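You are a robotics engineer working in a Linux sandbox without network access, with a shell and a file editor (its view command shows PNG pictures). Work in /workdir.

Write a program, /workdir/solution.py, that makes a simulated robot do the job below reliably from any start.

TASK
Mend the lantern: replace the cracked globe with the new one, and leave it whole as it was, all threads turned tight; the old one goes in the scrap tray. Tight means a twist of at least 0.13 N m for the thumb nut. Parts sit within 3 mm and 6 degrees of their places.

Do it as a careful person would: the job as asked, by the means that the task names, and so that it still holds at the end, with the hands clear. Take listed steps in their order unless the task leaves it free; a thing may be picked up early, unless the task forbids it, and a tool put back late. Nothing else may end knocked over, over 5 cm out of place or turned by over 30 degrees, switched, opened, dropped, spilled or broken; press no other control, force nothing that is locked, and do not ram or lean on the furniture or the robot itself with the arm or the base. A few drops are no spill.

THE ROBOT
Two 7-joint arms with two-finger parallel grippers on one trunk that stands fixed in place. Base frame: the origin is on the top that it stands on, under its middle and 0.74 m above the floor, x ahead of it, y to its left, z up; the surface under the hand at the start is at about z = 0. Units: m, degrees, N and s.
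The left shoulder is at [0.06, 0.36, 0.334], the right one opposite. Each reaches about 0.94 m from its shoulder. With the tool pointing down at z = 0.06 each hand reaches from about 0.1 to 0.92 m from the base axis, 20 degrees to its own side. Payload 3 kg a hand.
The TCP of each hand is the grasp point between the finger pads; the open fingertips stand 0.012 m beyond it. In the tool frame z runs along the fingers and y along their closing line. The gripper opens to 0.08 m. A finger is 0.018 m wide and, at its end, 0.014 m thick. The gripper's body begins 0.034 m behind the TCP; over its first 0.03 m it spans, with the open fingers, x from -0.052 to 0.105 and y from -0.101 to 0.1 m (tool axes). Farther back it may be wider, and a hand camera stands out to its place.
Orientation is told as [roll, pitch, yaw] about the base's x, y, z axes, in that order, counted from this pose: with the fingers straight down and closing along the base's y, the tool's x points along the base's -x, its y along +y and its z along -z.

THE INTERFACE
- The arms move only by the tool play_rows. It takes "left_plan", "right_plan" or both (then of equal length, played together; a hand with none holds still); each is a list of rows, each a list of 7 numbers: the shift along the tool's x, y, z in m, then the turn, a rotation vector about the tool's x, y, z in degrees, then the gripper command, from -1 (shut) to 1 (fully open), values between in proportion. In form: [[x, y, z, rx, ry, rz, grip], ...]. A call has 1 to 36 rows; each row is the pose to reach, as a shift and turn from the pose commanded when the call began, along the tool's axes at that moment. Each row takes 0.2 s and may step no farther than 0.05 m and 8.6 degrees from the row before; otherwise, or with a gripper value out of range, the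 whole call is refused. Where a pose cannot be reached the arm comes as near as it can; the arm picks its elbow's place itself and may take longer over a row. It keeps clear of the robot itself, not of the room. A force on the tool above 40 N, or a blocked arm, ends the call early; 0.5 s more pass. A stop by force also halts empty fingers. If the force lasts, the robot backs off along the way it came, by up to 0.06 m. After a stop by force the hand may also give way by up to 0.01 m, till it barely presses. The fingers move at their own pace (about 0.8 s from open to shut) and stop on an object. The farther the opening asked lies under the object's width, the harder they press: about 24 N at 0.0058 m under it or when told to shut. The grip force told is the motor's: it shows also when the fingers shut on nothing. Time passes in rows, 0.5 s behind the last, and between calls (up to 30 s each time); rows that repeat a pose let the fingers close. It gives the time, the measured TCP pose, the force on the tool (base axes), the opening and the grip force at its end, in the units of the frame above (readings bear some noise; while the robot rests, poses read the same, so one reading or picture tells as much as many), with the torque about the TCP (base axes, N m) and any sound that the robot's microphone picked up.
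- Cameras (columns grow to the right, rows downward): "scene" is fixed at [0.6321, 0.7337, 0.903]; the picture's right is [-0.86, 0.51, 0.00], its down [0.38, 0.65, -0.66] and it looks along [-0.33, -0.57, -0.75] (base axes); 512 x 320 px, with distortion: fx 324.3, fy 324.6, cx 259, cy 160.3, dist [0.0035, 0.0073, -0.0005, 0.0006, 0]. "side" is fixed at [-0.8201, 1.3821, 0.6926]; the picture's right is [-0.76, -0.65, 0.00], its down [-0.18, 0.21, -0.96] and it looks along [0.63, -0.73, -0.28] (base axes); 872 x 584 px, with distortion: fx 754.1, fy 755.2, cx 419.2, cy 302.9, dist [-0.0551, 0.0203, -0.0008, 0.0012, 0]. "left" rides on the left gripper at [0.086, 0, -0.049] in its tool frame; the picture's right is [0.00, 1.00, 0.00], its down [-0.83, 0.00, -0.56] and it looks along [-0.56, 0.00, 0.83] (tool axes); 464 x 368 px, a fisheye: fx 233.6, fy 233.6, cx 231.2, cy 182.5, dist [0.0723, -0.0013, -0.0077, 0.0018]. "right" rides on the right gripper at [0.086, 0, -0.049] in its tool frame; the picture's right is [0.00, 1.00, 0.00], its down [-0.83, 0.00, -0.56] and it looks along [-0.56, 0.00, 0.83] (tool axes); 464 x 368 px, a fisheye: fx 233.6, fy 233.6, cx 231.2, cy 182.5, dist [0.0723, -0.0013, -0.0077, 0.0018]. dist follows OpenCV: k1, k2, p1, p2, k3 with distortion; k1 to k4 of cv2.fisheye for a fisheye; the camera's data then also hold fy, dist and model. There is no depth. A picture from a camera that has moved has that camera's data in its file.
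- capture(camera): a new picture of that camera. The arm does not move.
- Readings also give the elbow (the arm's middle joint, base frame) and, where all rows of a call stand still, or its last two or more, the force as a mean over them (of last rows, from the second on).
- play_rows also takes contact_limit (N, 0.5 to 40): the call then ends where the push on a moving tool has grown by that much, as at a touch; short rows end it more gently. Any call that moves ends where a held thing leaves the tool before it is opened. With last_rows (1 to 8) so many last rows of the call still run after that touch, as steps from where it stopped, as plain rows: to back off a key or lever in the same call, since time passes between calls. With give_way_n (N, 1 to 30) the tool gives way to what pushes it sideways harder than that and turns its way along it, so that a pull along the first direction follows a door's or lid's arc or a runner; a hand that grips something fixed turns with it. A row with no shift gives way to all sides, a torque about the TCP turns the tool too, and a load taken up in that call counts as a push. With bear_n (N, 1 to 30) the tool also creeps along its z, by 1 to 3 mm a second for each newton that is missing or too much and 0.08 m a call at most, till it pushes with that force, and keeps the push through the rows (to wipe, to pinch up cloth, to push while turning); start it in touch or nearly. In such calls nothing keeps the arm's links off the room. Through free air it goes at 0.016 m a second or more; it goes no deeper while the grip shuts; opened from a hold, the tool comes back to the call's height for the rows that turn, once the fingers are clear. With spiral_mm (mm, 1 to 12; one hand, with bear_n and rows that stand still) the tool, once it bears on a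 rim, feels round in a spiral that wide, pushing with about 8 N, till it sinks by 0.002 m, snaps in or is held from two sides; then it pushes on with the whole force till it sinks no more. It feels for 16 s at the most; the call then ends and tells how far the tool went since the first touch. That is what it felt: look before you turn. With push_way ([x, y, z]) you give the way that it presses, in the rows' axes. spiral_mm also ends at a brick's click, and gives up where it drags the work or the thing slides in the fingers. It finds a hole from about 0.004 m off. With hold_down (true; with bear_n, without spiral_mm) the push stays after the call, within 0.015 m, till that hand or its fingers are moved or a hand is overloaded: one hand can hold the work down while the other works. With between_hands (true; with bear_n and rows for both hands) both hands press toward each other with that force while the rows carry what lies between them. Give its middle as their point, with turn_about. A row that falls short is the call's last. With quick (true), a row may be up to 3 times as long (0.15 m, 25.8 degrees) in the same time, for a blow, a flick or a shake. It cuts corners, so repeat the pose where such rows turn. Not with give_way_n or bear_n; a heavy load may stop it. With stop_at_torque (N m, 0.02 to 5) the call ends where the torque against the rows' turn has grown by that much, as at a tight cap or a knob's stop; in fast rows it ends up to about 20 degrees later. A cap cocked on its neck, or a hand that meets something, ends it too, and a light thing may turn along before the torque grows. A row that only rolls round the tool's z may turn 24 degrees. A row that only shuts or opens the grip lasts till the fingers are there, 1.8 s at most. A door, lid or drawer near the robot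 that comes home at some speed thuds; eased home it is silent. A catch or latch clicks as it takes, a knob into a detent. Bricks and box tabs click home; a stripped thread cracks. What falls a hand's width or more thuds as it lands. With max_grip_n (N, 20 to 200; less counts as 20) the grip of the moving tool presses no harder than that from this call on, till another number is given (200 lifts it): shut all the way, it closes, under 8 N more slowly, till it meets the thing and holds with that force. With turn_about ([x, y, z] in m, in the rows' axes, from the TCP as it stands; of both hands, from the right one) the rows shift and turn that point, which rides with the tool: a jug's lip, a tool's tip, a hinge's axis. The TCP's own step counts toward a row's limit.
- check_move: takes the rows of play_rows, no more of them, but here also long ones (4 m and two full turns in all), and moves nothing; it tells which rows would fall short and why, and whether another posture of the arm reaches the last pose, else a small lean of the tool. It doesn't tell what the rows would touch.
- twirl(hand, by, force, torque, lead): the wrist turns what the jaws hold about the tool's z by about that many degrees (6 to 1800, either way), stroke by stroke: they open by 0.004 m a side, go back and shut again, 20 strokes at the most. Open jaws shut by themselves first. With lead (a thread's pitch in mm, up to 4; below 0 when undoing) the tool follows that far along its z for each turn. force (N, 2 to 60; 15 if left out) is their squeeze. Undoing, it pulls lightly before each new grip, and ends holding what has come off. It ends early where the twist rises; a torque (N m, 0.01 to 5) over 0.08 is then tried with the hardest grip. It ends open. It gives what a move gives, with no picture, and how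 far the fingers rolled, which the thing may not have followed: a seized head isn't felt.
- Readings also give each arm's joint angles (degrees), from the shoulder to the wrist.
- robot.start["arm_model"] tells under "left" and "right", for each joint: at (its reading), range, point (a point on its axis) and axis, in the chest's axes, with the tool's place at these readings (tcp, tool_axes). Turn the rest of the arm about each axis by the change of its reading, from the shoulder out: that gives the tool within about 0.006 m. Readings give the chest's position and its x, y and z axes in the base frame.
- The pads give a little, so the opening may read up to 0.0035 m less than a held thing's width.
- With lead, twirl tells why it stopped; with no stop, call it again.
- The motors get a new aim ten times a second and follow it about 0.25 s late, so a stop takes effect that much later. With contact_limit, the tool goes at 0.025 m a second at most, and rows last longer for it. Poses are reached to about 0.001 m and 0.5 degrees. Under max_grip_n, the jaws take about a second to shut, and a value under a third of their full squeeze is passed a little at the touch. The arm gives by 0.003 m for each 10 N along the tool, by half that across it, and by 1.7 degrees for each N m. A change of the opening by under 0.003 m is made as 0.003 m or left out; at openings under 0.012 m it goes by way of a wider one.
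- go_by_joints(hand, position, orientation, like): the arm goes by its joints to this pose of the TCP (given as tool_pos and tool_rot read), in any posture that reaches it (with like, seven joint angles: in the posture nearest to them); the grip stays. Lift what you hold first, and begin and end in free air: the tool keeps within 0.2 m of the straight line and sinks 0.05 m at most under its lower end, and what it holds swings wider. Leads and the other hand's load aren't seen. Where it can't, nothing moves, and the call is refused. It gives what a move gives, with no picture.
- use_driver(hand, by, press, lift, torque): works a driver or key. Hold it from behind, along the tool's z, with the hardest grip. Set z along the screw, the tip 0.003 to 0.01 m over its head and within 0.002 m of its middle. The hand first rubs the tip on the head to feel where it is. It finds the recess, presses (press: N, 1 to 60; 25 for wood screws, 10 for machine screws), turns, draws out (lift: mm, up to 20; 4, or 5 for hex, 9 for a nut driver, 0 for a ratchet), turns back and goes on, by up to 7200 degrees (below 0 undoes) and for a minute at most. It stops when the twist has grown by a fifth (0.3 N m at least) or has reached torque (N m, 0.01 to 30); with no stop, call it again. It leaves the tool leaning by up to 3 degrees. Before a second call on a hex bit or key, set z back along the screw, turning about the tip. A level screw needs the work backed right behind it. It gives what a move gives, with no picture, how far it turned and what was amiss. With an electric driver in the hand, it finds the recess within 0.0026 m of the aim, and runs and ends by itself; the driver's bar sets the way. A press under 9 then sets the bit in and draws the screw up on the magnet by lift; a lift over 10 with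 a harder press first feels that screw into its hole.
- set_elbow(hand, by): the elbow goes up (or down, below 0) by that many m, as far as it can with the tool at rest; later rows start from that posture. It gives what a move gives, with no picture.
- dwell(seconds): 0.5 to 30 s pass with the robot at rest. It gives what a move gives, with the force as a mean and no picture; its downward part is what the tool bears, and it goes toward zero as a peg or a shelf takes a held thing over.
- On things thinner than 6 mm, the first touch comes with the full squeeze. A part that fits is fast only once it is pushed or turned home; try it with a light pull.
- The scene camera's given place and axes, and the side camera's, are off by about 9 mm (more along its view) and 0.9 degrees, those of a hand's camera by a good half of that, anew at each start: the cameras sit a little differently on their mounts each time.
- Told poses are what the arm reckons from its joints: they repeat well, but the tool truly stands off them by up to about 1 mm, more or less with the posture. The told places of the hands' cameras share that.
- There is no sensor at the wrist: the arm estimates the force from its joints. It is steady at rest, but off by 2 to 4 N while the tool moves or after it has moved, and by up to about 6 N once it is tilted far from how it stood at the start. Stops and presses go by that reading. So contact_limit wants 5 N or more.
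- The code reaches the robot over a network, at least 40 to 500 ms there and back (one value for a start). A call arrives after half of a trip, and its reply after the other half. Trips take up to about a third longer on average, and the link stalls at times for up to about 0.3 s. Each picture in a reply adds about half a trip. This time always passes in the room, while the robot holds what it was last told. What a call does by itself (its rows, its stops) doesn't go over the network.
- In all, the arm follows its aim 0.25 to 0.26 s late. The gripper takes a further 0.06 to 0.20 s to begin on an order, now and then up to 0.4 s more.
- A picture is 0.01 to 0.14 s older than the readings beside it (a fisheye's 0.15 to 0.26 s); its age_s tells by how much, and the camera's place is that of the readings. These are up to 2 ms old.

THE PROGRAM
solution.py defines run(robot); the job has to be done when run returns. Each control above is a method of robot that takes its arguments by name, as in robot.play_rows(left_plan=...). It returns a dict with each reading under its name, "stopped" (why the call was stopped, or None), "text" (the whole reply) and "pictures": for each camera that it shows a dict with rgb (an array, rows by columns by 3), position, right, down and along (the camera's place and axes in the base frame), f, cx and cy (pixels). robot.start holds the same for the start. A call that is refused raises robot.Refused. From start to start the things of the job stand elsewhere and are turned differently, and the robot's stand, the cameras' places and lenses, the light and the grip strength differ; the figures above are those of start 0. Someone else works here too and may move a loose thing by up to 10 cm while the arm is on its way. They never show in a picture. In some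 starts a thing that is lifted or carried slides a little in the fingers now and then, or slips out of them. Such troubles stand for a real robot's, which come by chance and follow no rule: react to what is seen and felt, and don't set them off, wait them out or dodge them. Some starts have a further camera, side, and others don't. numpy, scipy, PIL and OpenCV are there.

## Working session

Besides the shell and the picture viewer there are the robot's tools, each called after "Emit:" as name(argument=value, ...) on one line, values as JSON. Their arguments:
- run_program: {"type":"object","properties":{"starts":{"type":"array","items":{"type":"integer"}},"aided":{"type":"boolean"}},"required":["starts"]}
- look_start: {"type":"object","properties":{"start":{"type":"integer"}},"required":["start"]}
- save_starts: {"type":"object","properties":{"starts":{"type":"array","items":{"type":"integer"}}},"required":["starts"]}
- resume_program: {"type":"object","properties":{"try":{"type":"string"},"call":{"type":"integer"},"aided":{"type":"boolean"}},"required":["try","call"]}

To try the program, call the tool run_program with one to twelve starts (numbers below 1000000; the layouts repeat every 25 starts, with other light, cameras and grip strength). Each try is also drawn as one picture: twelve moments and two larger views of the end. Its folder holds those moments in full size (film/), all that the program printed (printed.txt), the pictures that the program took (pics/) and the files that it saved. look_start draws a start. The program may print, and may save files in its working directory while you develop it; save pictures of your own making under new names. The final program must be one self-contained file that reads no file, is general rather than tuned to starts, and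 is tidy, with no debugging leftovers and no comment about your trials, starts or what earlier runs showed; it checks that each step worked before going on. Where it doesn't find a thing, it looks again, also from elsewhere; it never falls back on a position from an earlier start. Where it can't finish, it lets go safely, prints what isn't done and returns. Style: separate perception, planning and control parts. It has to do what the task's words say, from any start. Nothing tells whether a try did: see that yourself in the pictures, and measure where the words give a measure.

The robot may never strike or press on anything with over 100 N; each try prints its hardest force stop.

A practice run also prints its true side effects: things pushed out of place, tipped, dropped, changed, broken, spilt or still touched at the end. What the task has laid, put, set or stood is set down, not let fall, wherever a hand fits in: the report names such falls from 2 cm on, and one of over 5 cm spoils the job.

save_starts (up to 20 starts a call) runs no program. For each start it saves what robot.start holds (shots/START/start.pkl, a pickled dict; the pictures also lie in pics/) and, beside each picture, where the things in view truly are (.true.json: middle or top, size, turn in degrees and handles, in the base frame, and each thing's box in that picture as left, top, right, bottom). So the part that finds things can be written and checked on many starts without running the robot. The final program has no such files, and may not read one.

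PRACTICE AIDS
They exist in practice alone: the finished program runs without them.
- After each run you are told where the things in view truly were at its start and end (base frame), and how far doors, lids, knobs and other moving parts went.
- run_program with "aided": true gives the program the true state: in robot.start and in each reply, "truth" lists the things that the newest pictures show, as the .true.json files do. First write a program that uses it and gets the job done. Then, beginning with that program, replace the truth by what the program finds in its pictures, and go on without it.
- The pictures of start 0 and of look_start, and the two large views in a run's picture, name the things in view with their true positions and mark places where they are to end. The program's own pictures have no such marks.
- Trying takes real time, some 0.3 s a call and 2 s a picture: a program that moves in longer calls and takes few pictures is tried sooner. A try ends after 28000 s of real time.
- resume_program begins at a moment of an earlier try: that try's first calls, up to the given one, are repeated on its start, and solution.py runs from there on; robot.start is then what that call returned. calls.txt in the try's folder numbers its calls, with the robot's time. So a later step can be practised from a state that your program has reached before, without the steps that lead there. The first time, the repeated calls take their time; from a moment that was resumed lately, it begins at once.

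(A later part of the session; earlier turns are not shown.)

Emit:
run_program(starts=[1000,1001,1002,1003,1004,1005,1006,1007,1008,1009,1010,1011], aided=false)

```text
start 1000: the program ran to its end; ended at 985 s after 624 calls; force stops 0; side effects: none; picture: runs/058_start1000/film.png
truly, at the start (base frame, m): lantern base middle [0.187, -0.039, 0.095], turned -124.0 degrees; new globe middle [0.224, 0.122, 0.035], turned -163.0 degrees; lantern reflector middle [0.189, -0.037, 0.126], turned -124.0 degrees; wire guard middle [0.189, -0.037, 0.101], turned -124.0 degrees; lantern hood middle [0.189, -0.037, 0.158], turned -124.0 degrees; thumb nut middle [0.189, -0.037, 0.186], turned -124.0 degrees; cracked globe middle [0.189, -0.037, 0.087], turned -124.0 degrees; lamp scrap top [0.339, -0.261, 0.004], turned -59.0 degrees; lamp cells box middle [0.6, -0.39, 0.035], turned -92.0 degrees; spare globes box middle [0.6, -0.15, 0.045], turned -89.0 degrees; scrap tray middle [0.339, -0.261, 0.018], turned -59.0 degrees
truly, at the end (base frame, m): lantern base middle [0.197, -0.053, 0.095], turned -118.0 degrees; new globe middle [0.198, -0.051, 0.087], turned 179.0 degrees; lantern reflector middle [0.198, -0.051, 0.125], turned -124.0 degrees; wire guard middle [0.198, -0.051, 0.1], turned -125.0 degrees; lantern hood middle [0.198, -0.051, 0.158], turned -149.0 degrees; thumb nut middle [0.198, -0.05, 0.186], turned 47.0 degrees; cracked globe middle [0.338, -0.263, 0.039], turned -106.0 degrees; lamp scrap top [0.339, -0.261, 0.004], turned -59.0 degrees
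find the things and mend the lantern
undo the thumb nut
take off the thumb nut
take off the hood
take off the guard
take off the cracked globe
put on the new globe
  the right hand did not get there: stopped in row 4 (right hand): the held thing left the tool; the commanded pose is now the measured one
look for the new globe
put on the new globe
put on the reflector
put the cracked globe in the tray
put on the guard
put on the hood
put on the thumb nut
tighten the thumb nut
  the thumb nut took a twist of 0.19 N m
The lantern is mended.

start 1001: the program ran to its end; ended at 1238 s after 756 calls; force stops 0; side effects: none; picture: runs/058_start1001/film.png
truly, at the start (base frame, m): lantern base middle [0.216, 0.091, 0.095], turned -98.0 degrees; new globe middle [0.098, -0.007, 0.035], turned -36.0 degrees; wire guard middle [0.217, 0.093, 0.101], turned -98.0 degrees; lantern hood middle [0.217, 0.093, 0.158], turned -98.0 degrees; thumb nut middle [0.217, 0.093, 0.186], turned -98.0 degrees; cracked globe middle [0.217, 0.093, 0.087], turned -98.0 degrees; lamp scrap top [0.314, -0.241, 0.004], turned -102.0 degrees; spare globes box middle [0.65, -0.1, 0.045], turned -89.0 degrees; leaflet middle [0.526, 0.433, 0.133], turned -78.0 degrees; lamp cells box middle [0.65, -0.34, 0.035], turned -92.0 degrees
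truly, at the end (base frame, m): lantern base middle [0.229, 0.104, 0.095], turned -134.0 degrees; new globe middle [0.231, 0.106, 0.087], turned -83.0 degrees; wire guard middle [0.231, 0.106, 0.1], turned -135.0 degrees; lantern hood middle [0.231, 0.106, 0.158], turned -136.0 degrees; thumb nut middle [0.231, 0.106, 0.186], turned 49.0 degrees; cracked globe middle [0.312, -0.239, 0.039], turned -57.0 degrees; lamp scrap top [0.314, -0.241, 0.004], turned -102.0 degrees
find the things and mend the lantern
move the new globe aside
  the new globe has been moved
move the new globe aside
  the new globe has been moved
move the new globe aside
undo the thumb nut
take off the thumb nut
take off the hood
take off the guard
take off the cracked globe
put on the new globe
put on the reflector
put the cracked globe in the tray
put on the guard
put on the hood
put on the thumb nut
tighten the thumb nut
  the thumb nut took a twist of 0.16 N m
The lantern is mended.

start 1002: the program ran to its end; ended at 1089 s after 597 calls; force stops 0; side effects: none; picture: runs/058_start1002/film.png
truly, at the start (base frame, m): lantern base middle [0.339, -0.225, 0.095], turned -148.0 degrees; new globe middle [0.132, -0.17, 0.035], turned -170.0 degrees; lantern reflector middle [0.341, -0.223, 0.126], turned -148.0 degrees; wire guard middle [0.341, -0.223, 0.101], turned -148.0 degrees; lantern hood middle [0.341, -0.223, 0.158], turned -148.0 degrees; thumb nut middle [0.341, -0.223, 0.186], turned -148.0 degrees; cracked globe middle [0.341, -0.223, 0.087], turned -148.0 degrees; lamp scrap top [0.312, -0.461, 0.004], turned 47.0 degrees; leaflet middle [0.573, -0.068, 0.133], turned -87.0 degrees; scrap tray middle [0.312, -0.461, 0.018], turned 47.0 degrees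; spare globes box middle [0.65, -0.4, 0.045], turned -89.0 degrees; lamp cells box middle [0.65, -0.64, 0.035], turned -92.0 degrees
truly, at the end (base frame, m): lantern base middle [0.329, -0.244, 0.095], turned -157.0 degrees; new globe middle [0.331, -0.242, 0.087], turned -154.0 degrees; lantern reflector middle [0.331, -0.242, 0.125], turned -141.0 degrees; wire guard middle [0.331, -0.243, 0.1], turned -159.0 degrees; lantern hood middle [0.331, -0.242, 0.158], turned -158.0 degrees; thumb nut middle [0.332, -0.243, 0.186], turned 48.0 degrees; cracked globe middle [0.312, -0.461, 0.039], turned -159.0 degrees; lamp scrap top [0.312, -0.461, 0.004], turned 47.0 degrees
find the things and mend the lantern
undo the thumb nut
take off the thumb nut
take off the hood
take off the guard
take off the cracked globe
put on the new globe
put on the reflector
put the cracked globe in the tray
put on the guard
put on the hood
put on the thumb nut
tighten the thumb nut
  the thumb nut took a twist of 0.19 N m
The lantern is mended.

start 1003: the program ran to its end; ended at 930 s after 598 calls; force stops 0; side effects: none; picture: runs/058_start1003/film.png
truly, at the start (base frame, m): lantern base middle [0.191, 0.163, 0.095], turned -66.0 degrees; new globe middle [0.184, 0.037, 0.035], turned 86.0 degrees; lantern reflector middle [0.189, 0.166, 0.126], turned -66.0 degrees; wire guard middle [0.189, 0.166, 0.101], turned -66.0 degrees; lantern hood middle [0.189, 0.166, 0.158], turned -66.0 degrees; thumb nut middle [0.189, 0.166, 0.186], turned -66.0 degrees; cracked globe middle [0.189, 0.166, 0.087], turned -66.0 degrees; lamp scrap top [0.143, -0.161, 0.004], turned -71.0 degrees; leaflet middle [0.431, 0.377, 0.133], turned -78.0 degrees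; spare globes box middle [0.55, -0.1, 0.045], turned -89.0 degrees
truly, at the end (base frame, m): lantern base middle [0.184, 0.174, 0.095], turned -63.0 degrees; new globe middle [0.183, 0.177, 0.087], turned 71.0 degrees; wire guard middle [0.183, 0.177, 0.101], turned -63.0 degrees; lantern hood middle [0.183, 0.176, 0.158], turned -63.0 degrees; thumb nut middle [0.183, 0.176, 0.186], turned 147.0 degrees; cracked globe middle [0.141, -0.164, 0.039], turned 147.0 degrees; lamp scrap top [0.143, -0.161, 0.004], turned -71.0 degrees
find the things and mend the lantern
undo the thumb nut
take off the thumb nut
take off the hood
take off the guard
take off the cracked globe
put on the new globe
put on the reflector
put the cracked globe in the tray
put on the guard
put on the hood
put on the thumb nut
tighten the thumb nut
  the thumb nut took a twist of 0.26 N m
The lantern is mended.

start 1004: the program ran to its end; ended at 1177 s after 744 calls; force stops 0; side effects: none; picture: runs/058_start1004/film.png
truly, at the start (base frame, m): lantern base middle [0.154, -0.019, 0.095], turned -53.0 degrees; new globe middle [0.158, 0.135, 0.035], turned -162.0 degrees; lantern reflector middle [0.152, -0.017, 0.126], turned -53.0 degrees; wire guard middle [0.152, -0.017, 0.101], turned -53.0 degrees; lantern hood middle [0.152, -0.017, 0.158], turned -53.0 degrees; thumb nut middle [0.152, -0.017, 0.186], turned -53.0 degrees; cracked globe middle [0.152, -0.017, 0.087], turned -53.0 degrees; lamp scrap top [0.16, -0.189, 0.004], turned -113.0 degrees; spare globes box middle [0.6, -0.05, 0.045], turned -89.0 degrees; lamp cells box middle [0.6, -0.29, 0.035], turned -92.0 degrees; leaflet middle [0.475, 0.372, 0.133], turned -75.0 degrees
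truly, at the end (base frame, m): lantern base middle [0.155, -0.018, 0.095], turned -44.0 degrees; new globe middle [0.152, -0.016, 0.087], turned -144.0 degrees; wire guard middle [0.152, -0.016, 0.1], turned -50.0 degrees; lantern hood middle [0.153, -0.016, 0.158], turned -46.0 degrees; thumb nut middle [0.153, -0.016, 0.186], turned 167.0 degrees; cracked globe middle [0.158, -0.185, 0.039], turned -5.0 degrees; lamp scrap top [0.16, -0.189, 0.004], turned -113.0 degrees
find the things and mend the lantern
move the new globe aside
undo the thumb nut
take off the thumb nut
  the thumb nut does not go down
put down the thumb nut
take off the hood
take off the guard
  there is no way on for the guard
look for the guard
take off the guard
take off the cracked globe
put on the new globe
put on the reflector
put the cracked globe in the tray
put on the guard
put on the hood
  the hood has been moved
put on the hood
put on the thumb nut
tighten the thumb nut
  the thumb nut took a twist of 0.22 N m
The lantern is mended.

start 1005: the program ran to its end; ended at 1247 s after 842 calls; force stops 0; side effects: none; picture: runs/058_start1005/film.png
truly, at the start (base frame, m): lantern base middle [0.286, 0.316, 0.095], turned -99.0 degrees; new globe middle [0.224, 0.132, 0.035], turned 171.0 degrees; lantern reflector middle [0.286, 0.319, 0.126], turned -99.0 degrees; wire guard middle [0.286, 0.319, 0.101], turned -99.0 degrees; lantern hood middle [0.286, 0.319, 0.158], turned -99.0 degrees; thumb nut middle [0.286, 0.319, 0.186], turned -99.0 degrees; cracked globe middle [0.286, 0.319, 0.087], turned -99.0 degrees; lamp scrap top [0.194, -0.158, 0.004], turned -65.0 degrees; leaflet middle [0.524, 0.435, 0.133], turned -77.0 degrees; spare globes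 box middle [0.65, 0.0, 0.045], turned -89.0 degrees; lamp cells box middle [0.65, -0.24, 0.035], turned -92.0 degrees
truly, at the end (base frame, m): lantern base middle [0.291, 0.322, 0.095], turned -98.0 degrees; new globe middle [0.292, 0.324, 0.087], turned 156.0 degrees; lantern reflector middle [0.292, 0.324, 0.125], turned -22.0 degrees; wire guard middle [0.292, 0.324, 0.1], turned -99.0 degrees; lantern hood middle [0.292, 0.324, 0.158], turned -100.0 degrees; thumb nut middle [0.292, 0.324, 0.186], turned 79.0 degrees; cracked globe middle [0.191, -0.156, 0.039], turned -83.0 degrees; lamp scrap top [0.194, -0.158, 0.004], turned -65.0 degrees
find the things and mend the lantern
undo the thumb nut
take off the thumb nut
take off the hood
take off the guard
take off the cracked globe
put on the new globe
put on the reflector
put the cracked globe in the tray
put on the guard
put on the hood
put on the thumb nut
tighten the thumb nut
  the thumb nut took a twist of 0.19 N m
The lantern is mended.

start 1006: the program ran to its end; ended at 1158 s after 711 calls; force stops 0; side effects: lamp reflector on the floor; lamp globe old was dropped, not set down; picture: runs/058_start1006/film.png
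truly, at the start (base frame, m): lantern base middle [0.259, 0.14, 0.095], turned -81.0 degrees; new globe middle [0.084, 0.205, 0.035], turned -97.0 degrees; lantern reflector middle [0.259, 0.142, 0.126], turned -81.0 degrees; wire guard middle [0.259, 0.142, 0.101], turned -81.0 degrees; lantern hood middle [0.259, 0.142, 0.158], turned -81.0 degrees; thumb nut middle [0.259, 0.142, 0.186], turned -81.0 degrees; cracked globe middle [0.259, 0.142, 0.087], turned -81.0 degrees; lamp scrap top [0.194, -0.16, 0.004], turned -72.0 degrees; leaflet middle [0.437, 0.549, 0.133], turned -80.0 degrees; spare globes box middle [0.6, 0.0, 0.045], turned -89.0 degrees; lamp cells box middle [0.6, -0.24, 0.035], turned -92.0 degrees
truly, at the end (base frame, m): lantern base middle [0.254, 0.142, 0.095], turned -58.0 degrees; new globe middle [0.36, 0.061, 0.035], turned -82.0 degrees; wire guard middle [0.24, 0.001, 0.048], turned -57.0 degrees; lantern hood middle [0.422, 0.181, 0.018], turned -60.0 degrees; thumb nut middle [0.482, 0.09, 0.01], turned 120.0 degrees; cracked globe middle [0.384, -0.14, 0.035], turned -36.0 degrees; lamp scrap top [0.194, -0.16, 0.004], turned -72.0 degrees
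find the things and mend the lantern
move the new globe aside
undo the thumb nut
take off the thumb nut
take off the hood
take off the guard
take off the cracked globe
  the left hand did not get there: stopped in row 7 (left hand): the held thing left the tool; the commanded pose is now the measured one
look for the cracked globe
look for the reflector
  the reflector is nowhere to be seen
look for the reflector
  there is no way for the right arm
  there is no way for the right arm
  the right arm did not get to its posture: False
  the right arm did not get to its posture: False
  the reflector is nowhere to be seen
look for the reflector
  go_by_joints was refused: it found no way there; nothing moved
  the left arm did not get to its posture: False
  the reflector is nowhere to be seen
look for the reflector
  the reflector is nowhere to be seen
look for the reflector
  the reflector is nowhere to be seen
Not done: look for the reflector; put on the new globe; put on the reflector; put the cracked globe in the tray; put on the guard; put on the hood; put on the thumb nut; tighten the thumb nut

start 1007: the program ran to its end; ended at 1230 s after 937 calls; force stops 0; side effects: none; picture: runs/058_start1007/film.png
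truly, at the start (base frame, m): lantern base middle [0.163, -0.228, 0.095], turned -24.0 degrees; new globe middle [0.281, -0.263, 0.035], turned -132.0 degrees; lantern reflector middle [0.16, -0.227, 0.126], turned -24.0 degrees; wire guard middle [0.16, -0.227, 0.101], turned -24.0 degrees; lantern hood middle [0.16, -0.227, 0.158], turned -24.0 degrees; thumb nut middle [0.16, -0.227, 0.186], turned -24.0 degrees; cracked globe middle [0.16, -0.227, 0.087], turned -24.0 degrees; lamp scrap top [0.285, -0.449, 0.004], turned 140.0 degrees; leaflet middle [0.561, 0.131, 0.133], turned -71.0 degrees; scrap tray middle [0.285, -0.449, 0.018], turned 140.0 degrees
truly, at the end (base frame, m): lantern base middle [0.154, -0.23, 0.095], turned -17.0 degrees; new globe middle [0.151, -0.23, 0.087], turned -132.0 degrees; lantern reflector middle [0.151, -0.23, 0.125], turned 43.0 degrees; wire guard middle [0.151, -0.23, 0.1], turned -18.0 degrees; lantern hood middle [0.151, -0.23, 0.158], turned -18.0 degrees; thumb nut middle [0.151, -0.229, 0.186], turned 150.0 degrees; cracked globe middle [0.283, -0.45, 0.039], turned -18.0 degrees; lamp scrap top [0.285, -0.449, 0.004], turned 140.0 degrees; line spool middle [0.26, 0.92, 0.029], turned -90.0 degrees
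find the things and mend the lantern
undo the thumb nut
take off the thumb nut
take off the hood
take off the guard
take off the cracked globe
put on the new globe
put on the reflector
put the cracked globe in the tray
put on the guard
put on the hood
put on the thumb nut
tighten the thumb nut
  the thumb nut took a twist of 0.22 N m
The lantern is mended.

start 1008: the program ran to its end; ended at 1617 s after 1205 calls; force stops 0; side effects: none; picture: runs/058_start1008/film.png
truly, at the start (base frame, m): lantern base middle [0.022, 0.207, 0.095], turned -79.0 degrees; new globe middle [0.184, 0.235, 0.035], turned 46.0 degrees; lantern reflector middle [0.022, 0.21, 0.126], turned -79.0 degrees; wire guard middle [0.022, 0.21, 0.101], turned -79.0 degrees; lantern hood middle [0.022, 0.21, 0.158], turned -79.0 degrees; thumb nut middle [0.022, 0.21, 0.186], turned -79.0 degrees; cracked globe middle [0.022, 0.21, 0.087], turned -79.0 degrees; lamp scrap top [0.175, 0.032, 0.004], turned -174.0 degrees; leaflet middle [0.407, 0.547, 0.133], turned -78.0 degrees; spare globes box middle [0.55, 0.0, 0.045], turned -89.0 degrees; lamp cells box middle [0.55, -0.24, 0.035], turned -92.0 degrees
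truly, at the end (base frame, m): lantern base middle [0.022, 0.205, 0.095], turned -70.0 degrees; new globe middle [0.022, 0.208, 0.087], turned 2.0 degrees; lantern reflector middle [0.022, 0.208, 0.125], turned -56.0 degrees; wire guard middle [0.022, 0.208, 0.1], turned 14.0 degrees; lantern hood middle [0.022, 0.208, 0.158], turned -72.0 degrees; thumb nut middle [0.021, 0.208, 0.186], turned 139.0 degrees; cracked globe middle [0.175, 0.035, 0.039], turned -41.0 degrees; lamp scrap top [0.175, 0.032, 0.004], turned -174.0 degrees
find the things and mend the lantern
undo the thumb nut
take off the thumb nut
take off the hood
take off the guard
take off the cracked globe
put on the new globe
put on the reflector
put the cracked globe in the tray
put on the guard
  the right hand did not get there: stopped in row 5 (right hand): the held thing left the tool; the commanded pose is now the measured one
look for the guard
stand the guard up
  there is no way to move the guard
stand the guard up
  there is no way to move the guard
stand the guard up
  there is no way to move the guard
stand the guard up
look for the guard
stand the guard up
look for the guard
put on the guard
put on the hood
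put on the thumb nut
tighten the thumb nut
  the thumb nut took a twist of 0.18 N m
The lantern is mended.

start 1009: the program ran to its end; ended at 1324 s after 669 calls; force stops 0; side effects: none; picture: runs/058_start1009/film.png
truly, at the start (base frame, m): lantern base middle [0.075, 0.148, 0.095], turned -129.0 degrees; new globe middle [0.191, 0.014, 0.035], turned -141.0 degrees; lantern reflector middle [0.077, 0.15, 0.126], turned -129.0 degrees; wire guard middle [0.077, 0.15, 0.101], turned -129.0 degrees; lantern hood middle [0.077, 0.15, 0.158], turned -129.0 degrees; thumb nut middle [0.077, 0.15, 0.186], turned -129.0 degrees; cracked globe middle [0.077, 0.15, 0.087], turned -129.0 degrees; lamp scrap top [0.184, -0.205, 0.004], turned -70.0 degrees; leaflet middle [0.401, 0.332, 0.133], turned -106.0 degrees; spare globes box middle [0.55, -0.05, 0.045], turned -89.0 degrees
truly, at the end (base frame, m): lantern base middle [0.083, 0.161, 0.095], turned -123.0 degrees; new globe middle [0.085, 0.163, 0.087], turned -158.0 degrees; lantern reflector middle [0.085, 0.163, 0.125], turned 178.0 degrees; wire guard middle [0.085, 0.163, 0.101], turned -122.0 degrees; lantern hood middle [0.085, 0.163, 0.158], turned -94.0 degrees; thumb nut middle [0.085, 0.163, 0.186], turned 123.0 degrees; cracked globe middle [0.182, -0.205, 0.039], turned 32.0 degrees; lamp scrap top [0.184, -0.205, 0.004], turned -70.0 degrees
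find the things and mend the lantern
undo the thumb nut
take off the thumb nut
take off the hood
take off the guard
take off the cracked globe
take off the cracked globe
take off the cracked globe
take off the cracked globe
take off the cracked globe
put on the new globe
put on the reflector
put the cracked globe in the tray
put on the guard
put on the hood
put on the thumb nut
tighten the thumb nut
  the thumb nut took a twist of 0.25 N m
The lantern is mended.

start 1010: the program ran to its end; ended at 1063 s after 620 calls; force stops 0; side effects: none; picture: runs/058_start1010/film.png
truly, at the start (base frame, m): lantern base middle [0.179, 0.098, 0.095], turned -153.0 degrees; new globe middle [0.131, -0.081, 0.035], turned -10.0 degrees; lantern reflector middle [0.181, 0.099, 0.126], turned -153.0 degrees; wire guard middle [0.181, 0.099, 0.101], turned -153.0 degrees; lantern hood middle [0.181, 0.099, 0.158], turned -153.0 degrees; thumb nut middle [0.181, 0.099, 0.186], turned -153.0 degrees; cracked globe middle [0.181, 0.099, 0.087], turned -153.0 degrees; lamp scrap top [0.218, -0.263, 0.004], turned -127.0 degrees; leaflet middle [0.588, 0.44, 0.133], turned -82.0 degrees; lamp cells box middle [0.65, -0.34, 0.035], turned -92.0 degrees; spare globes box middle [0.65, -0.1, 0.045], turned -89.0 degrees
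truly, at the end (base frame, m): lantern base middle [0.187, 0.112, 0.095], turned -148.0 degrees; new globe middle [0.19, 0.113, 0.087], turned -37.0 degrees; lantern reflector middle [0.189, 0.113, 0.125], turned -149.0 degrees; wire guard middle [0.189, 0.113, 0.1], turned -59.0 degrees; lantern hood middle [0.189, 0.113, 0.158], turned -150.0 degrees; thumb nut middle [0.19, 0.113, 0.186], turned 44.0 degrees; cracked globe middle [0.216, -0.258, 0.039], turned -91.0 degrees; lamp scrap top [0.218, -0.263, 0.004], turned -127.0 degrees
find the things and mend the lantern
undo the thumb nut
take off the thumb nut
take off the hood
take off the guard
take off the cracked globe
put on the new globe
put on the reflector
put the cracked globe in the tray
put on the guard
put on the hood
put on the thumb nut
tighten the thumb nut
  the thumb nut took a twist of 0.17 N m
The lantern is mended.

start 1011: the program ran to its end; ended at 1448 s after 913 calls; force stops 0; side effects: lamp guard on the floor; picture: runs/058_start1011/film.png
truly, at the start (base frame, m): lantern base middle [0.325, -0.247, 0.095], turned -65.0 degrees; new globe middle [0.183, -0.146, 0.035], turned -74.0 degrees; wire guard middle [0.324, -0.244, 0.101], turned -65.0 degrees; lantern hood middle [0.324, -0.244, 0.158], turned -65.0 degrees; thumb nut middle [0.324, -0.244, 0.186], turned -65.0 degrees; cracked globe middle [0.324, -0.244, 0.087], turned -65.0 degrees; lamp scrap top [0.246, -0.45, 0.004], turned -85.0 degrees; leaflet middle [0.553, 0.024, 0.133], turned -88.0 degrees; scrap tray middle [0.246, -0.45, 0.018], turned -85.0 degrees
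truly, at the end (base frame, m): lantern base middle [0.326, -0.246, 0.095], turned -64.0 degrees; new globe middle [0.325, -0.243, 0.087], turned -60.0 degrees; lantern reflector middle [0.325, -0.243, 0.126], turned -65.0 degrees; wire guard middle [1.036, -1.25, -0.705], turned 179.0 degrees; lantern hood middle [0.36, 0.03, 0.018], turned -34.0 degrees; thumb nut middle [0.361, -0.09, 0.01], turned -150.0 degrees; cracked globe middle [0.253, -0.447, 0.039], turned -79.0 degrees; lamp scrap top [0.246, -0.45, 0.004], turned -85.0 degrees; line spool middle [0.26, 0.92, 0.029], turned -90.0 degrees
find the things and mend the lantern
undo the thumb nut
take off the thumb nut
take off the hood
take off the guard
take off the cracked globe
put on the new globe
put on the reflector
put the cracked globe in the tray
put on the guard
  the right hand did not get there: stopped in row 4 (right hand): the held thing left the tool; the commanded pose is now the measured one
look for the guard
  the guard is nowhere to be seen
look for the guard
  go_by_joints was refused: it found no way there; nothing moved
  the right arm did not get to its posture: False
  the guard is nowhere to be seen
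look for the guard
  the guard is nowhere to be seen
look for the guard
  the guard is nowhere to be seen
look for the guard
  the guard is nowhere to be seen
Not done: look for the guard; put on the guard; put on the hood; put on the thumb nut; tighten the thumb nut
```

```bash
cd /workdir; ls runs/058_start1011 runs/058_start1011/film; ls runs/058_start1011/pics | wc -l
```

```text
runs/058_start1011:
calls.txt
film
film.png
pics
printed.txt
solution.py

runs/058_start1011/film:
00_0s.png
01_36s.png
02_108s.png
03_154s.png
04_242s.png
05_340s.png
06_530s.png
07_732s.png
08_904s.png
09_1057s.png
10_1306s.png
11_1448s.png
418
```

View /workdir/runs/058_start1011/film.png

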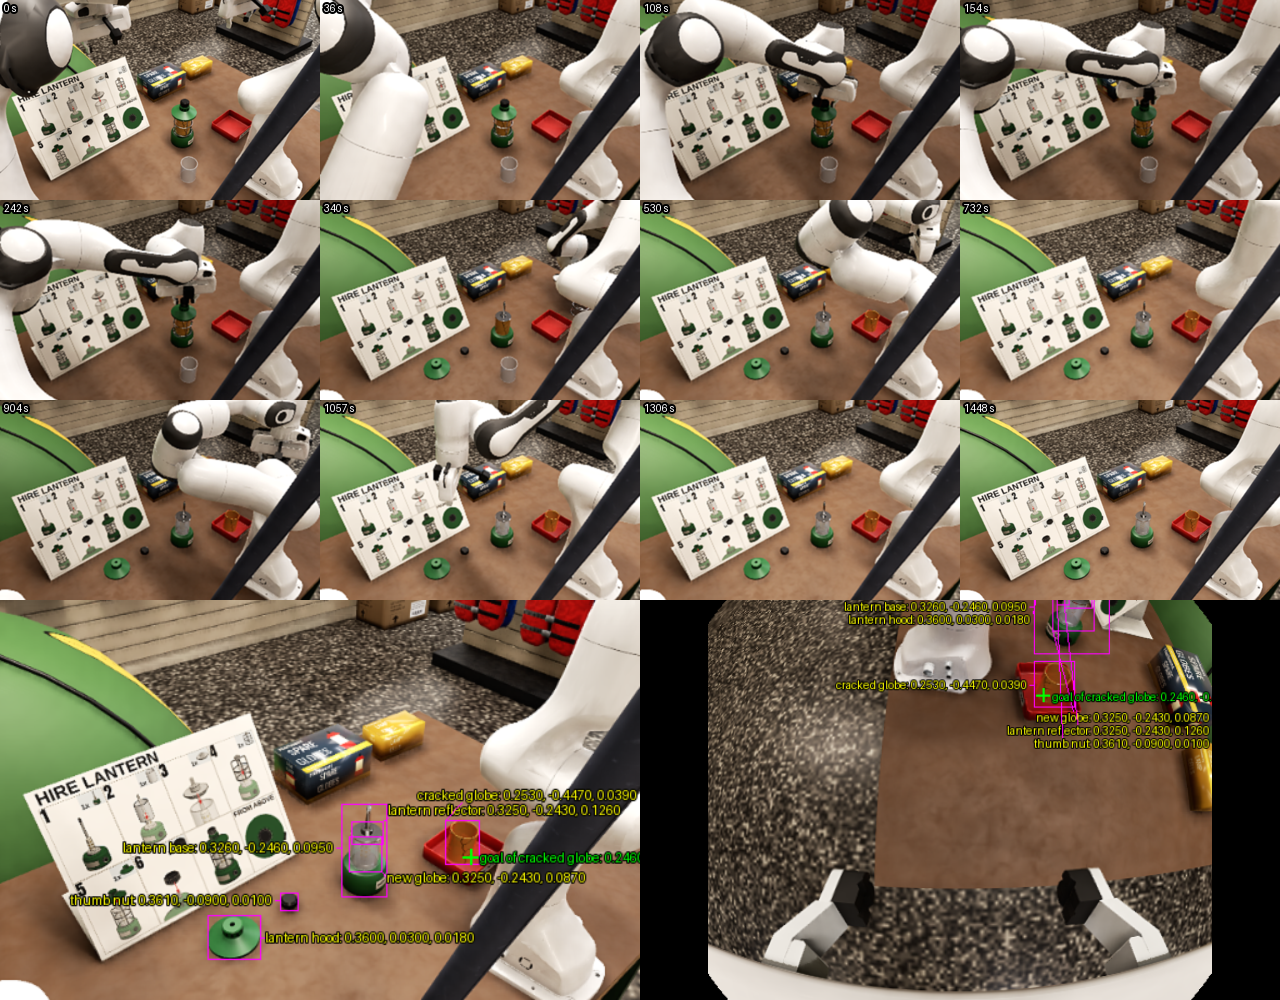

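View /workdir/runs/058_start1006/film.png

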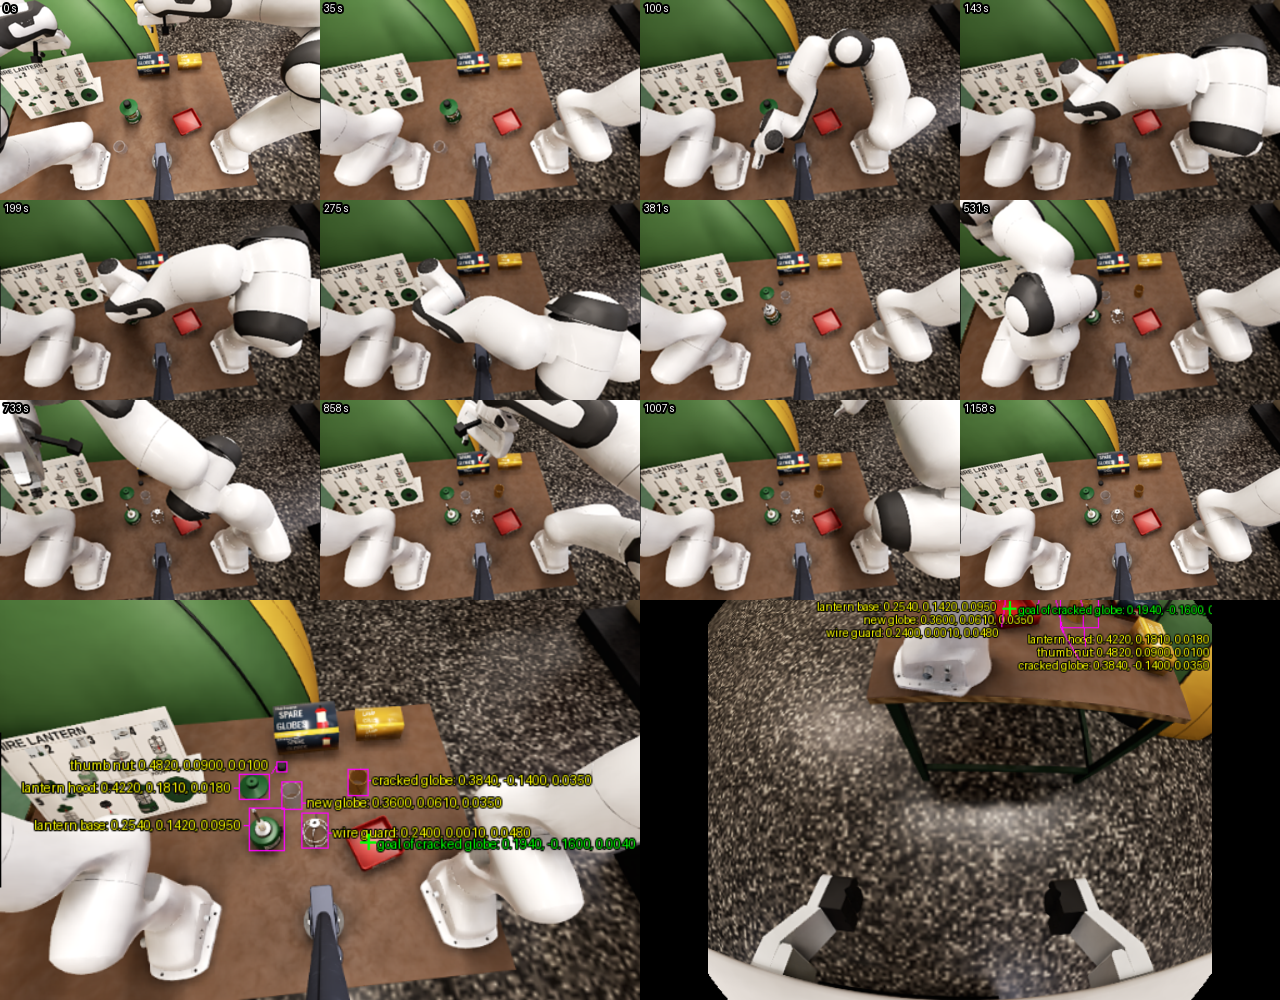

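```bash
cd /workdir; for d in runs/058_*; do echo $d $(stat -c %y $d/solution.py | cut -c12-19) $(stat -c %y $d/film.png | cut -c12-19) $(ls $d/pics | wc -l); done; ls runs/058_start1011/pics | head -8; head -3 runs/058_start1011/calls.txt; cat src/40_planning.py | sed -n 1,250p
```

```text
runs/058_start1000 17:50:03 00:00:00 202
runs/058_start1001 17:50:03 00:00:00 230
runs/058_start1002 17:50:54 00:00:00 186
runs/058_start1003 17:50:54 00:00:00 184
runs/058_start1004 17:50:26 00:00:00 216
runs/058_start1005 17:50:27 00:00:00 250
runs/058_start1006 17:50:03 00:00:00 300
runs/058_start1007 17:50:27 00:00:00 272
runs/058_start1008 17:50:54 00:00:00 360
runs/058_start1009 17:50:26 00:00:00 208
runs/058_start1010 17:50:04 00:00:00 188
runs/058_start1011 17:50:48 00:00:00 418
000_left.json
000_left.png
000_right.json
000_right.png
000_scene.json
000_scene.png
000_side.json
000_side.png
1 1.5 s play_rows
2 2.6 s play_rows
3 4.5 s go_by_joints
# ---------------------------------------------------------------- planning

SPACE_CORNER = np.array([-0.5, -1.1, -0.02])
SPACE_CELL = 0.02
SPACE_SHAPE = (76, 111, 60)
LOOK_RISE = 0.06        # a look pose lies so far above the grasp
LOOK_BACK = 0.04        # and, for tilted fingers, so far behind it
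FEELING_HEIGHT = 0.2    # below this a hand may feel its way to a part that is hemmed in
ENTRY_HEIGHT = 0.24     # no joint move ends lower than this
OVER_ROD = 0.212        # height of a part's foot while it is carried over the lantern
OVER_TABLE = 0.055      # and while it is carried over the table or the tray
BESIDE = 0.125          # so far from the rod a part goes from the one height to the other
ROOM = 0.012            # least clearance of a planned move
OWN_ROOM, ARMS_ROOM = 0.012, 0.018    # what the robot adds to that within an arm, and between the arms
JOINT_ROOM = 7.
LEAST_FREEDOM = 0.004
LEAST_SWING = 50.       # of the hand over the nut
SLACKS = (1., 0.5, 0.25)    # the shares of these margins that are tried in turn
ANY_TURN = np.arange(-180., 181., 15)


def other(hand):
    return HANDS[hand == 'left']


def first_plan(plans):
    """The first of the plans that is not None, if any."""
    return next(filter(None, plans), None)


def ball_gaps(a, a_radii, b, b_radii):
    """The least gap between two sets of balls, for each of n postures."""
    a, b = a.astype(np.float32), b.astype(np.float32)
    squares = (a * a).sum(-1)[:, :, None] + (b * b).sum(-1)[:, None] - 2 * a @ b.transpose(0, 2, 1)
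    return (np.sqrt(np.abs(squares)) - np.float32(a_radii[:, None] + b_radii)).min((1, 2))


class World:
    """What stands on the table: the clutter as a height map, the things as upright cylinders."""

    def __init__(self, heights, top):
        self.feet = {}
        self.lying = {}     # the heading and lean of the axes of parts that have fallen
        self.cramped = {}   # for parts that are hemmed in, how far a hand that feels its way may cut into the margins
        self.inside = map_distance(~top)
        self.open = top & (map_distance(heights == 0) < 0.035) & (trunk_distance(map_points()) > 0)
        cells = np.moveaxis(np.indices(SPACE_SHAPE), 0, -1) * SPACE_CELL + SPACE_CORNER
        self.field = trunk_distance(cells)
        for height in np.unique(heights[heights > 0]):
            across = map_lookup(map_distance(heights >= height), cells[:, :, 0])
            self.field = np.minimum(self.field, np.hypot(across[..., None], np.maximum(cells[..., 2] - height, 0)) - 0.01)

    def changed(self, feet):
        """The same world with these things elsewhere, or gone (None)."""
        world = copy(self)
        world.feet = {thing: foot for thing, foot in (self.feet | feet).items() if foot is not None}
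        return world

    def distance(self, points):
        """Distance of points from the clutter and the trunk."""
        index = np.moveaxis((points - SPACE_CORNER) / SPACE_CELL, -1, 0)
        return ndimage.map_coordinates(self.field, index, order=1, mode='nearest')

    def rest(self, hand):
        """The posture of an idle arm. Its shoulder turns its narrow side to a lantern that stands close by."""
        x, y, _ = ARM_FOOT - self.feet.get(LANTERN, 0 * UP) * MIRROR[hand]
        turn = np.clip(np.degrees(np.arctan2(x, -y)), -60, 60) * (np.hypot(x, y) < 0.22)
        return REST + turn * np.array([1, 0, -1, 0, 0, 0, 0])

    def extent(self, thing):
        """The radius and height of the room that a thing takes."""
        if thing not in self.lying:
            return thing.radius, thing.height
        return np.hypot(thing.radius, thing.height / 2), max(2 * thing.radius, thing.height)

    def way_out(self, part):
        """The small first step that frees a part which stands close to something fixed."""
        foot = self.feet[part]
        if LANTERN in self.things_at(foot):
            return np.zeros(3)
        steps = np.concatenate([length * level(np.arange(0., 360., 30)) for length in np.arange(0, 0.031, 0.005)])
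        room = self.distance(foot + steps + 0.07 * UP) - part.radius
        step = steps[np.argmax(np.minimum(room, ROOM + 0.003) - 0.1 * np.linalg.norm(steps, axis=1))]
        return step + 0.005 * UP * step.any()

    def things_at(self, point):
        """The things that stand on this spot, one on top of the other."""
        return [thing for thing, foot in self.feet.items() if np.hypot(*(foot - point)[:2]) < 0.035]

    def stack(self, thing):
        """The feet of all that stands on the same spot as this thing."""
        return {part: self.feet[part] for part in self.things_at(self.feet[thing])}

    def others(self, things):
        """The other things, with their feet."""
        return [(thing, foot) for thing, foot in self.feet.items() if thing not in things]

    def riders(self, part):
        """The things that go along when the part is lifted, itself included."""
        stack = self.things_at(self.feet[part])
        return [part] + [REFLECTOR] * (part in (OLD_GLOBE, NEW_GLOBE) and REFLECTOR in stack)

    def clearance(self, hand, joints, idle=None, skip=(), load=None):
        """The least room round the arm in each posture.

        idle is the other arm's posture unless it rests, skip lists things to leave out, load is (part, grasp) of what is held.
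        """
        balls, tcp = arm_balls(hand, joints)
        idle = self.rest(other(hand)) if idle is None else idle
        moving, radii = balls[:, 4:], BALL_RADIUS[4:]
        links, wrist, shoulder = (BALL_LINK > 0) & (BALL_LINK < 7), slice(23, None), slice(0, 9)
        own = [(balls[:, links, 2] - BALL_RADIUS[links]).min(1),
               ball_gaps(balls[:, wrist], BALL_RADIUS[wrist], balls[:, shoulder], BALL_RADIUS[shoulder]) - OWN_ROOM,
               ball_gaps(moving, radii, arm_balls(other(hand), idle)[0], BALL_RADIUS) - ARMS_ROOM]
        rooms = [(self.distance(moving) - radii).min(1)]
        if load:
            part, grasp = load
            rooms += [self.distance(tcp + (rise - grasp.height) * UP) - part.radius for rise in (0.01, part.height)]
        for thing, foot in self.feet.items():
            if thing not in skip:
                radius, top = np.add(self.extent(thing), (0, foot[2]))
                across = np.maximum(np.linalg.norm(moving[..., :2] - foot[:2], axis=-1) - radius, 0)
                rooms.append((np.hypot(across, np.maximum(moving[..., 2] - top, 0)) - radii).min(1))
                if load:
                    across = np.linalg.norm(tcp[:, :2] - foot[:2], axis=-1) - radius - part.radius
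                    rooms.append(np.where(tcp[:, 2] - grasp.height - top > ROOM, 1, across))
        give = sum(cut * ((np.linalg.norm((tcp - self.feet[part]) * LEVEL, axis=1) < 0.09) & (tcp[:, 2] < FEELING_HEIGHT))
                   for part, cut in self.cramped.items() if part in self.feet)
        return np.min([*own, np.min(rooms, 0) + give], 0)

    def free_spots(self, part, lanes=()):
        """Places on the table where the part can stand, clear of all else and of the lanes (rows of x, y, z, radius)."""
        spots = map_points()[::3, ::3].reshape(-1, 3)
        free = np.minimum(self.distance(spots + 0.02 * UP), map_lookup(self.inside, spots) - 0.02) > part.radius + 0.03
        free &= spots[:, 0] > 0.05
        for thing, foot in self.feet.items():
            if thing is not part:
                free &= np.linalg.norm(spots[:, :2] - foot[:2], axis=1) > self.extent(thing)[0] + part.radius + 0.04
        spots = spots[free]
        for x, y, z, radius in lanes:
            if z - radius < part.height + 2 * ROOM:
                spots = spots[np.hypot(spots[:, 0] - x, spots[:, 1] - y) > radius + part.radius + 2 * ROOM]
        return spots


def grasp_point(foot, heading, grasp):
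    """Where the TCP is while it holds a part that stands here."""
    return foot + grasp.height * UP - grasp.short * level(heading)


def look_point(foot, heading, grasp):
    """Where the TCP is for a look at a part that it is to take, or has let go."""
    return grasp_point(foot, heading, grasp) + LOOK_RISE * UP - LOOK_BACK * grasp.tilt / 75 * level(heading)


def entry_point(point):
    """The point in free air above this one."""
    return point + np.maximum(ENTRY_HEIGHT - point[..., 2:], 0) * UP


class Ways:
    """Many ways for one arm to do a move, followed side by side. Those that fail drop out.

    slack scales the margins that a way has to keep.
    """

    def __init__(self, world, hand, slack=1., **columns):
        self.world, self.hand, self.slack = world, hand, slack
        count = len(columns['joints'])
        self.columns = dict(room=np.ones(count), joint_room=np.full(count, 90.), freedom=np.ones(count)) | columns

    def __len__(self):
        return len(self.columns['joints'])

    def __getitem__(self, name):
        return self.columns[name]

    def take(self, index=slice(None), **columns):
        """Some of the ways, with new columns."""
        kept = {name: column[index] for name, column in self.columns.items()}
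        return Ways(self.world, self.hand, self.slack, **kept | columns)

    def arrive(self, point, heading, tilt, rounds, **check):
        """The ways that get to these poses from where they are."""
        joints, miss, freedom = solve_ik(self.hand, self['joints'], point, tool_axes(heading, tilt), rounds)
        ways = self.take(joints=joints, point=point, heading=heading, tilt=tilt, freedom=np.minimum(self['freedom'], freedom),
                         joint_room=np.minimum(self['joint_room'], joint_room(joints)))
        ways = ways.take((miss < 0.002) & (ways['joint_room'] > JOINT_ROOM * self.slack)
                         & (ways['freedom'] > LEAST_FREEDOM * self.slack))
        if len(ways):
            ways = ways.take(room=np.minimum(ways['room'], self.world.clearance(self.hand, ways['joints'], **check)))
        return ways.take(ways['room'] > ROOM * self.slack)

    def follow(self, point, turn=0., pitch=0., **check):
        """The ways that get along a straight line to these points while their heading and tilt change so much."""
        ways = self.take(shift=point - self['point'], spin=turn + np.zeros(len(self)), pitch=pitch + np.zeros(len(self)))
        steps = int(max(np.linalg.norm(ways['shift'], axis=1).max(initial=0) / 0.035,
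                        np.hypot(ways['spin'], ways['pitch']).max(initial=0) / 12)) + 1
        for _ in range(steps):
            if len(ways):
                ways = ways.arrive(ways['point'] + ways['shift'] / steps, ways['heading'] + ways['spin'] / steps,
                                   ways['tilt'] + ways['pitch'] / steps, 2 if len(self) > 1 else 4, **check)
        return ways

    def with_swing(self, **check):
        """The ways in which the hand has room to roll to and fro."""
        reach = []
        for sense in (-1, 1):
            free, angle = np.ones(len(self), bool), np.zeros(len(self))
            for step in range(10, 101, 10):
                joints = self['joints'] + sense * step * np.eye(7)[6]
                if free.any():
                    free &= (joint_room(joints) > JOINT_ROOM) & (self.world.clearance(self.hand, joints, **check) > ROOM / 2)
                angle[free] = step
            reach.append(sense * angle)
        ways = self.take(hindrance=self['hindrance'] + (200 - reach[1] + reach[0]) / 50)
        return ways.take(reach[1] - reach[0] >= LEAST_SWING * self.slack)

    def free_turn(self, sense, **check):
        """How far the hand of a single way can turn on the spot in this sense."""
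        ways = self
        for turn in range(0, 90, 10):
            ways = ways.follow(ways['point'], 10 * sense, **check)
            if not (len(ways) and JOINT_MIN[6] + 20 < ways['joints'][0, 6] < JOINT_MAX[6] - 20):
                return turn * sense
        return 90 * sense

    def first(self):
        return {name: column[0] for name, column in self.columns.items()}

    def merit(self):
        return (np.minimum(self['room'], 0.035) / 0.01 + np.minimum(self['joint_room'], 25) / 12
                + np.minimum(self['freedom'], 0.02) / 0.01 - self.columns.get('hindrance', 0))

    def best(self, count, cost=0.):
        return self.take(np.argsort(cost - self.merit())[:count])


@dataclass
class Plan:
    """How a part is taken, and where it goes."""
    hand: str
    grasp: Grasp
    entry: np.ndarray           # the posture in which the hand starts down
    heading: float              # of the fingers at the grasp
    merit: float
    goal: np.ndarray = None
    exit: np.ndarray = None     # the posture in which the hand ends, over the goal
    lanes: np.ndarray = None    # the room that the arm takes at both ends
```

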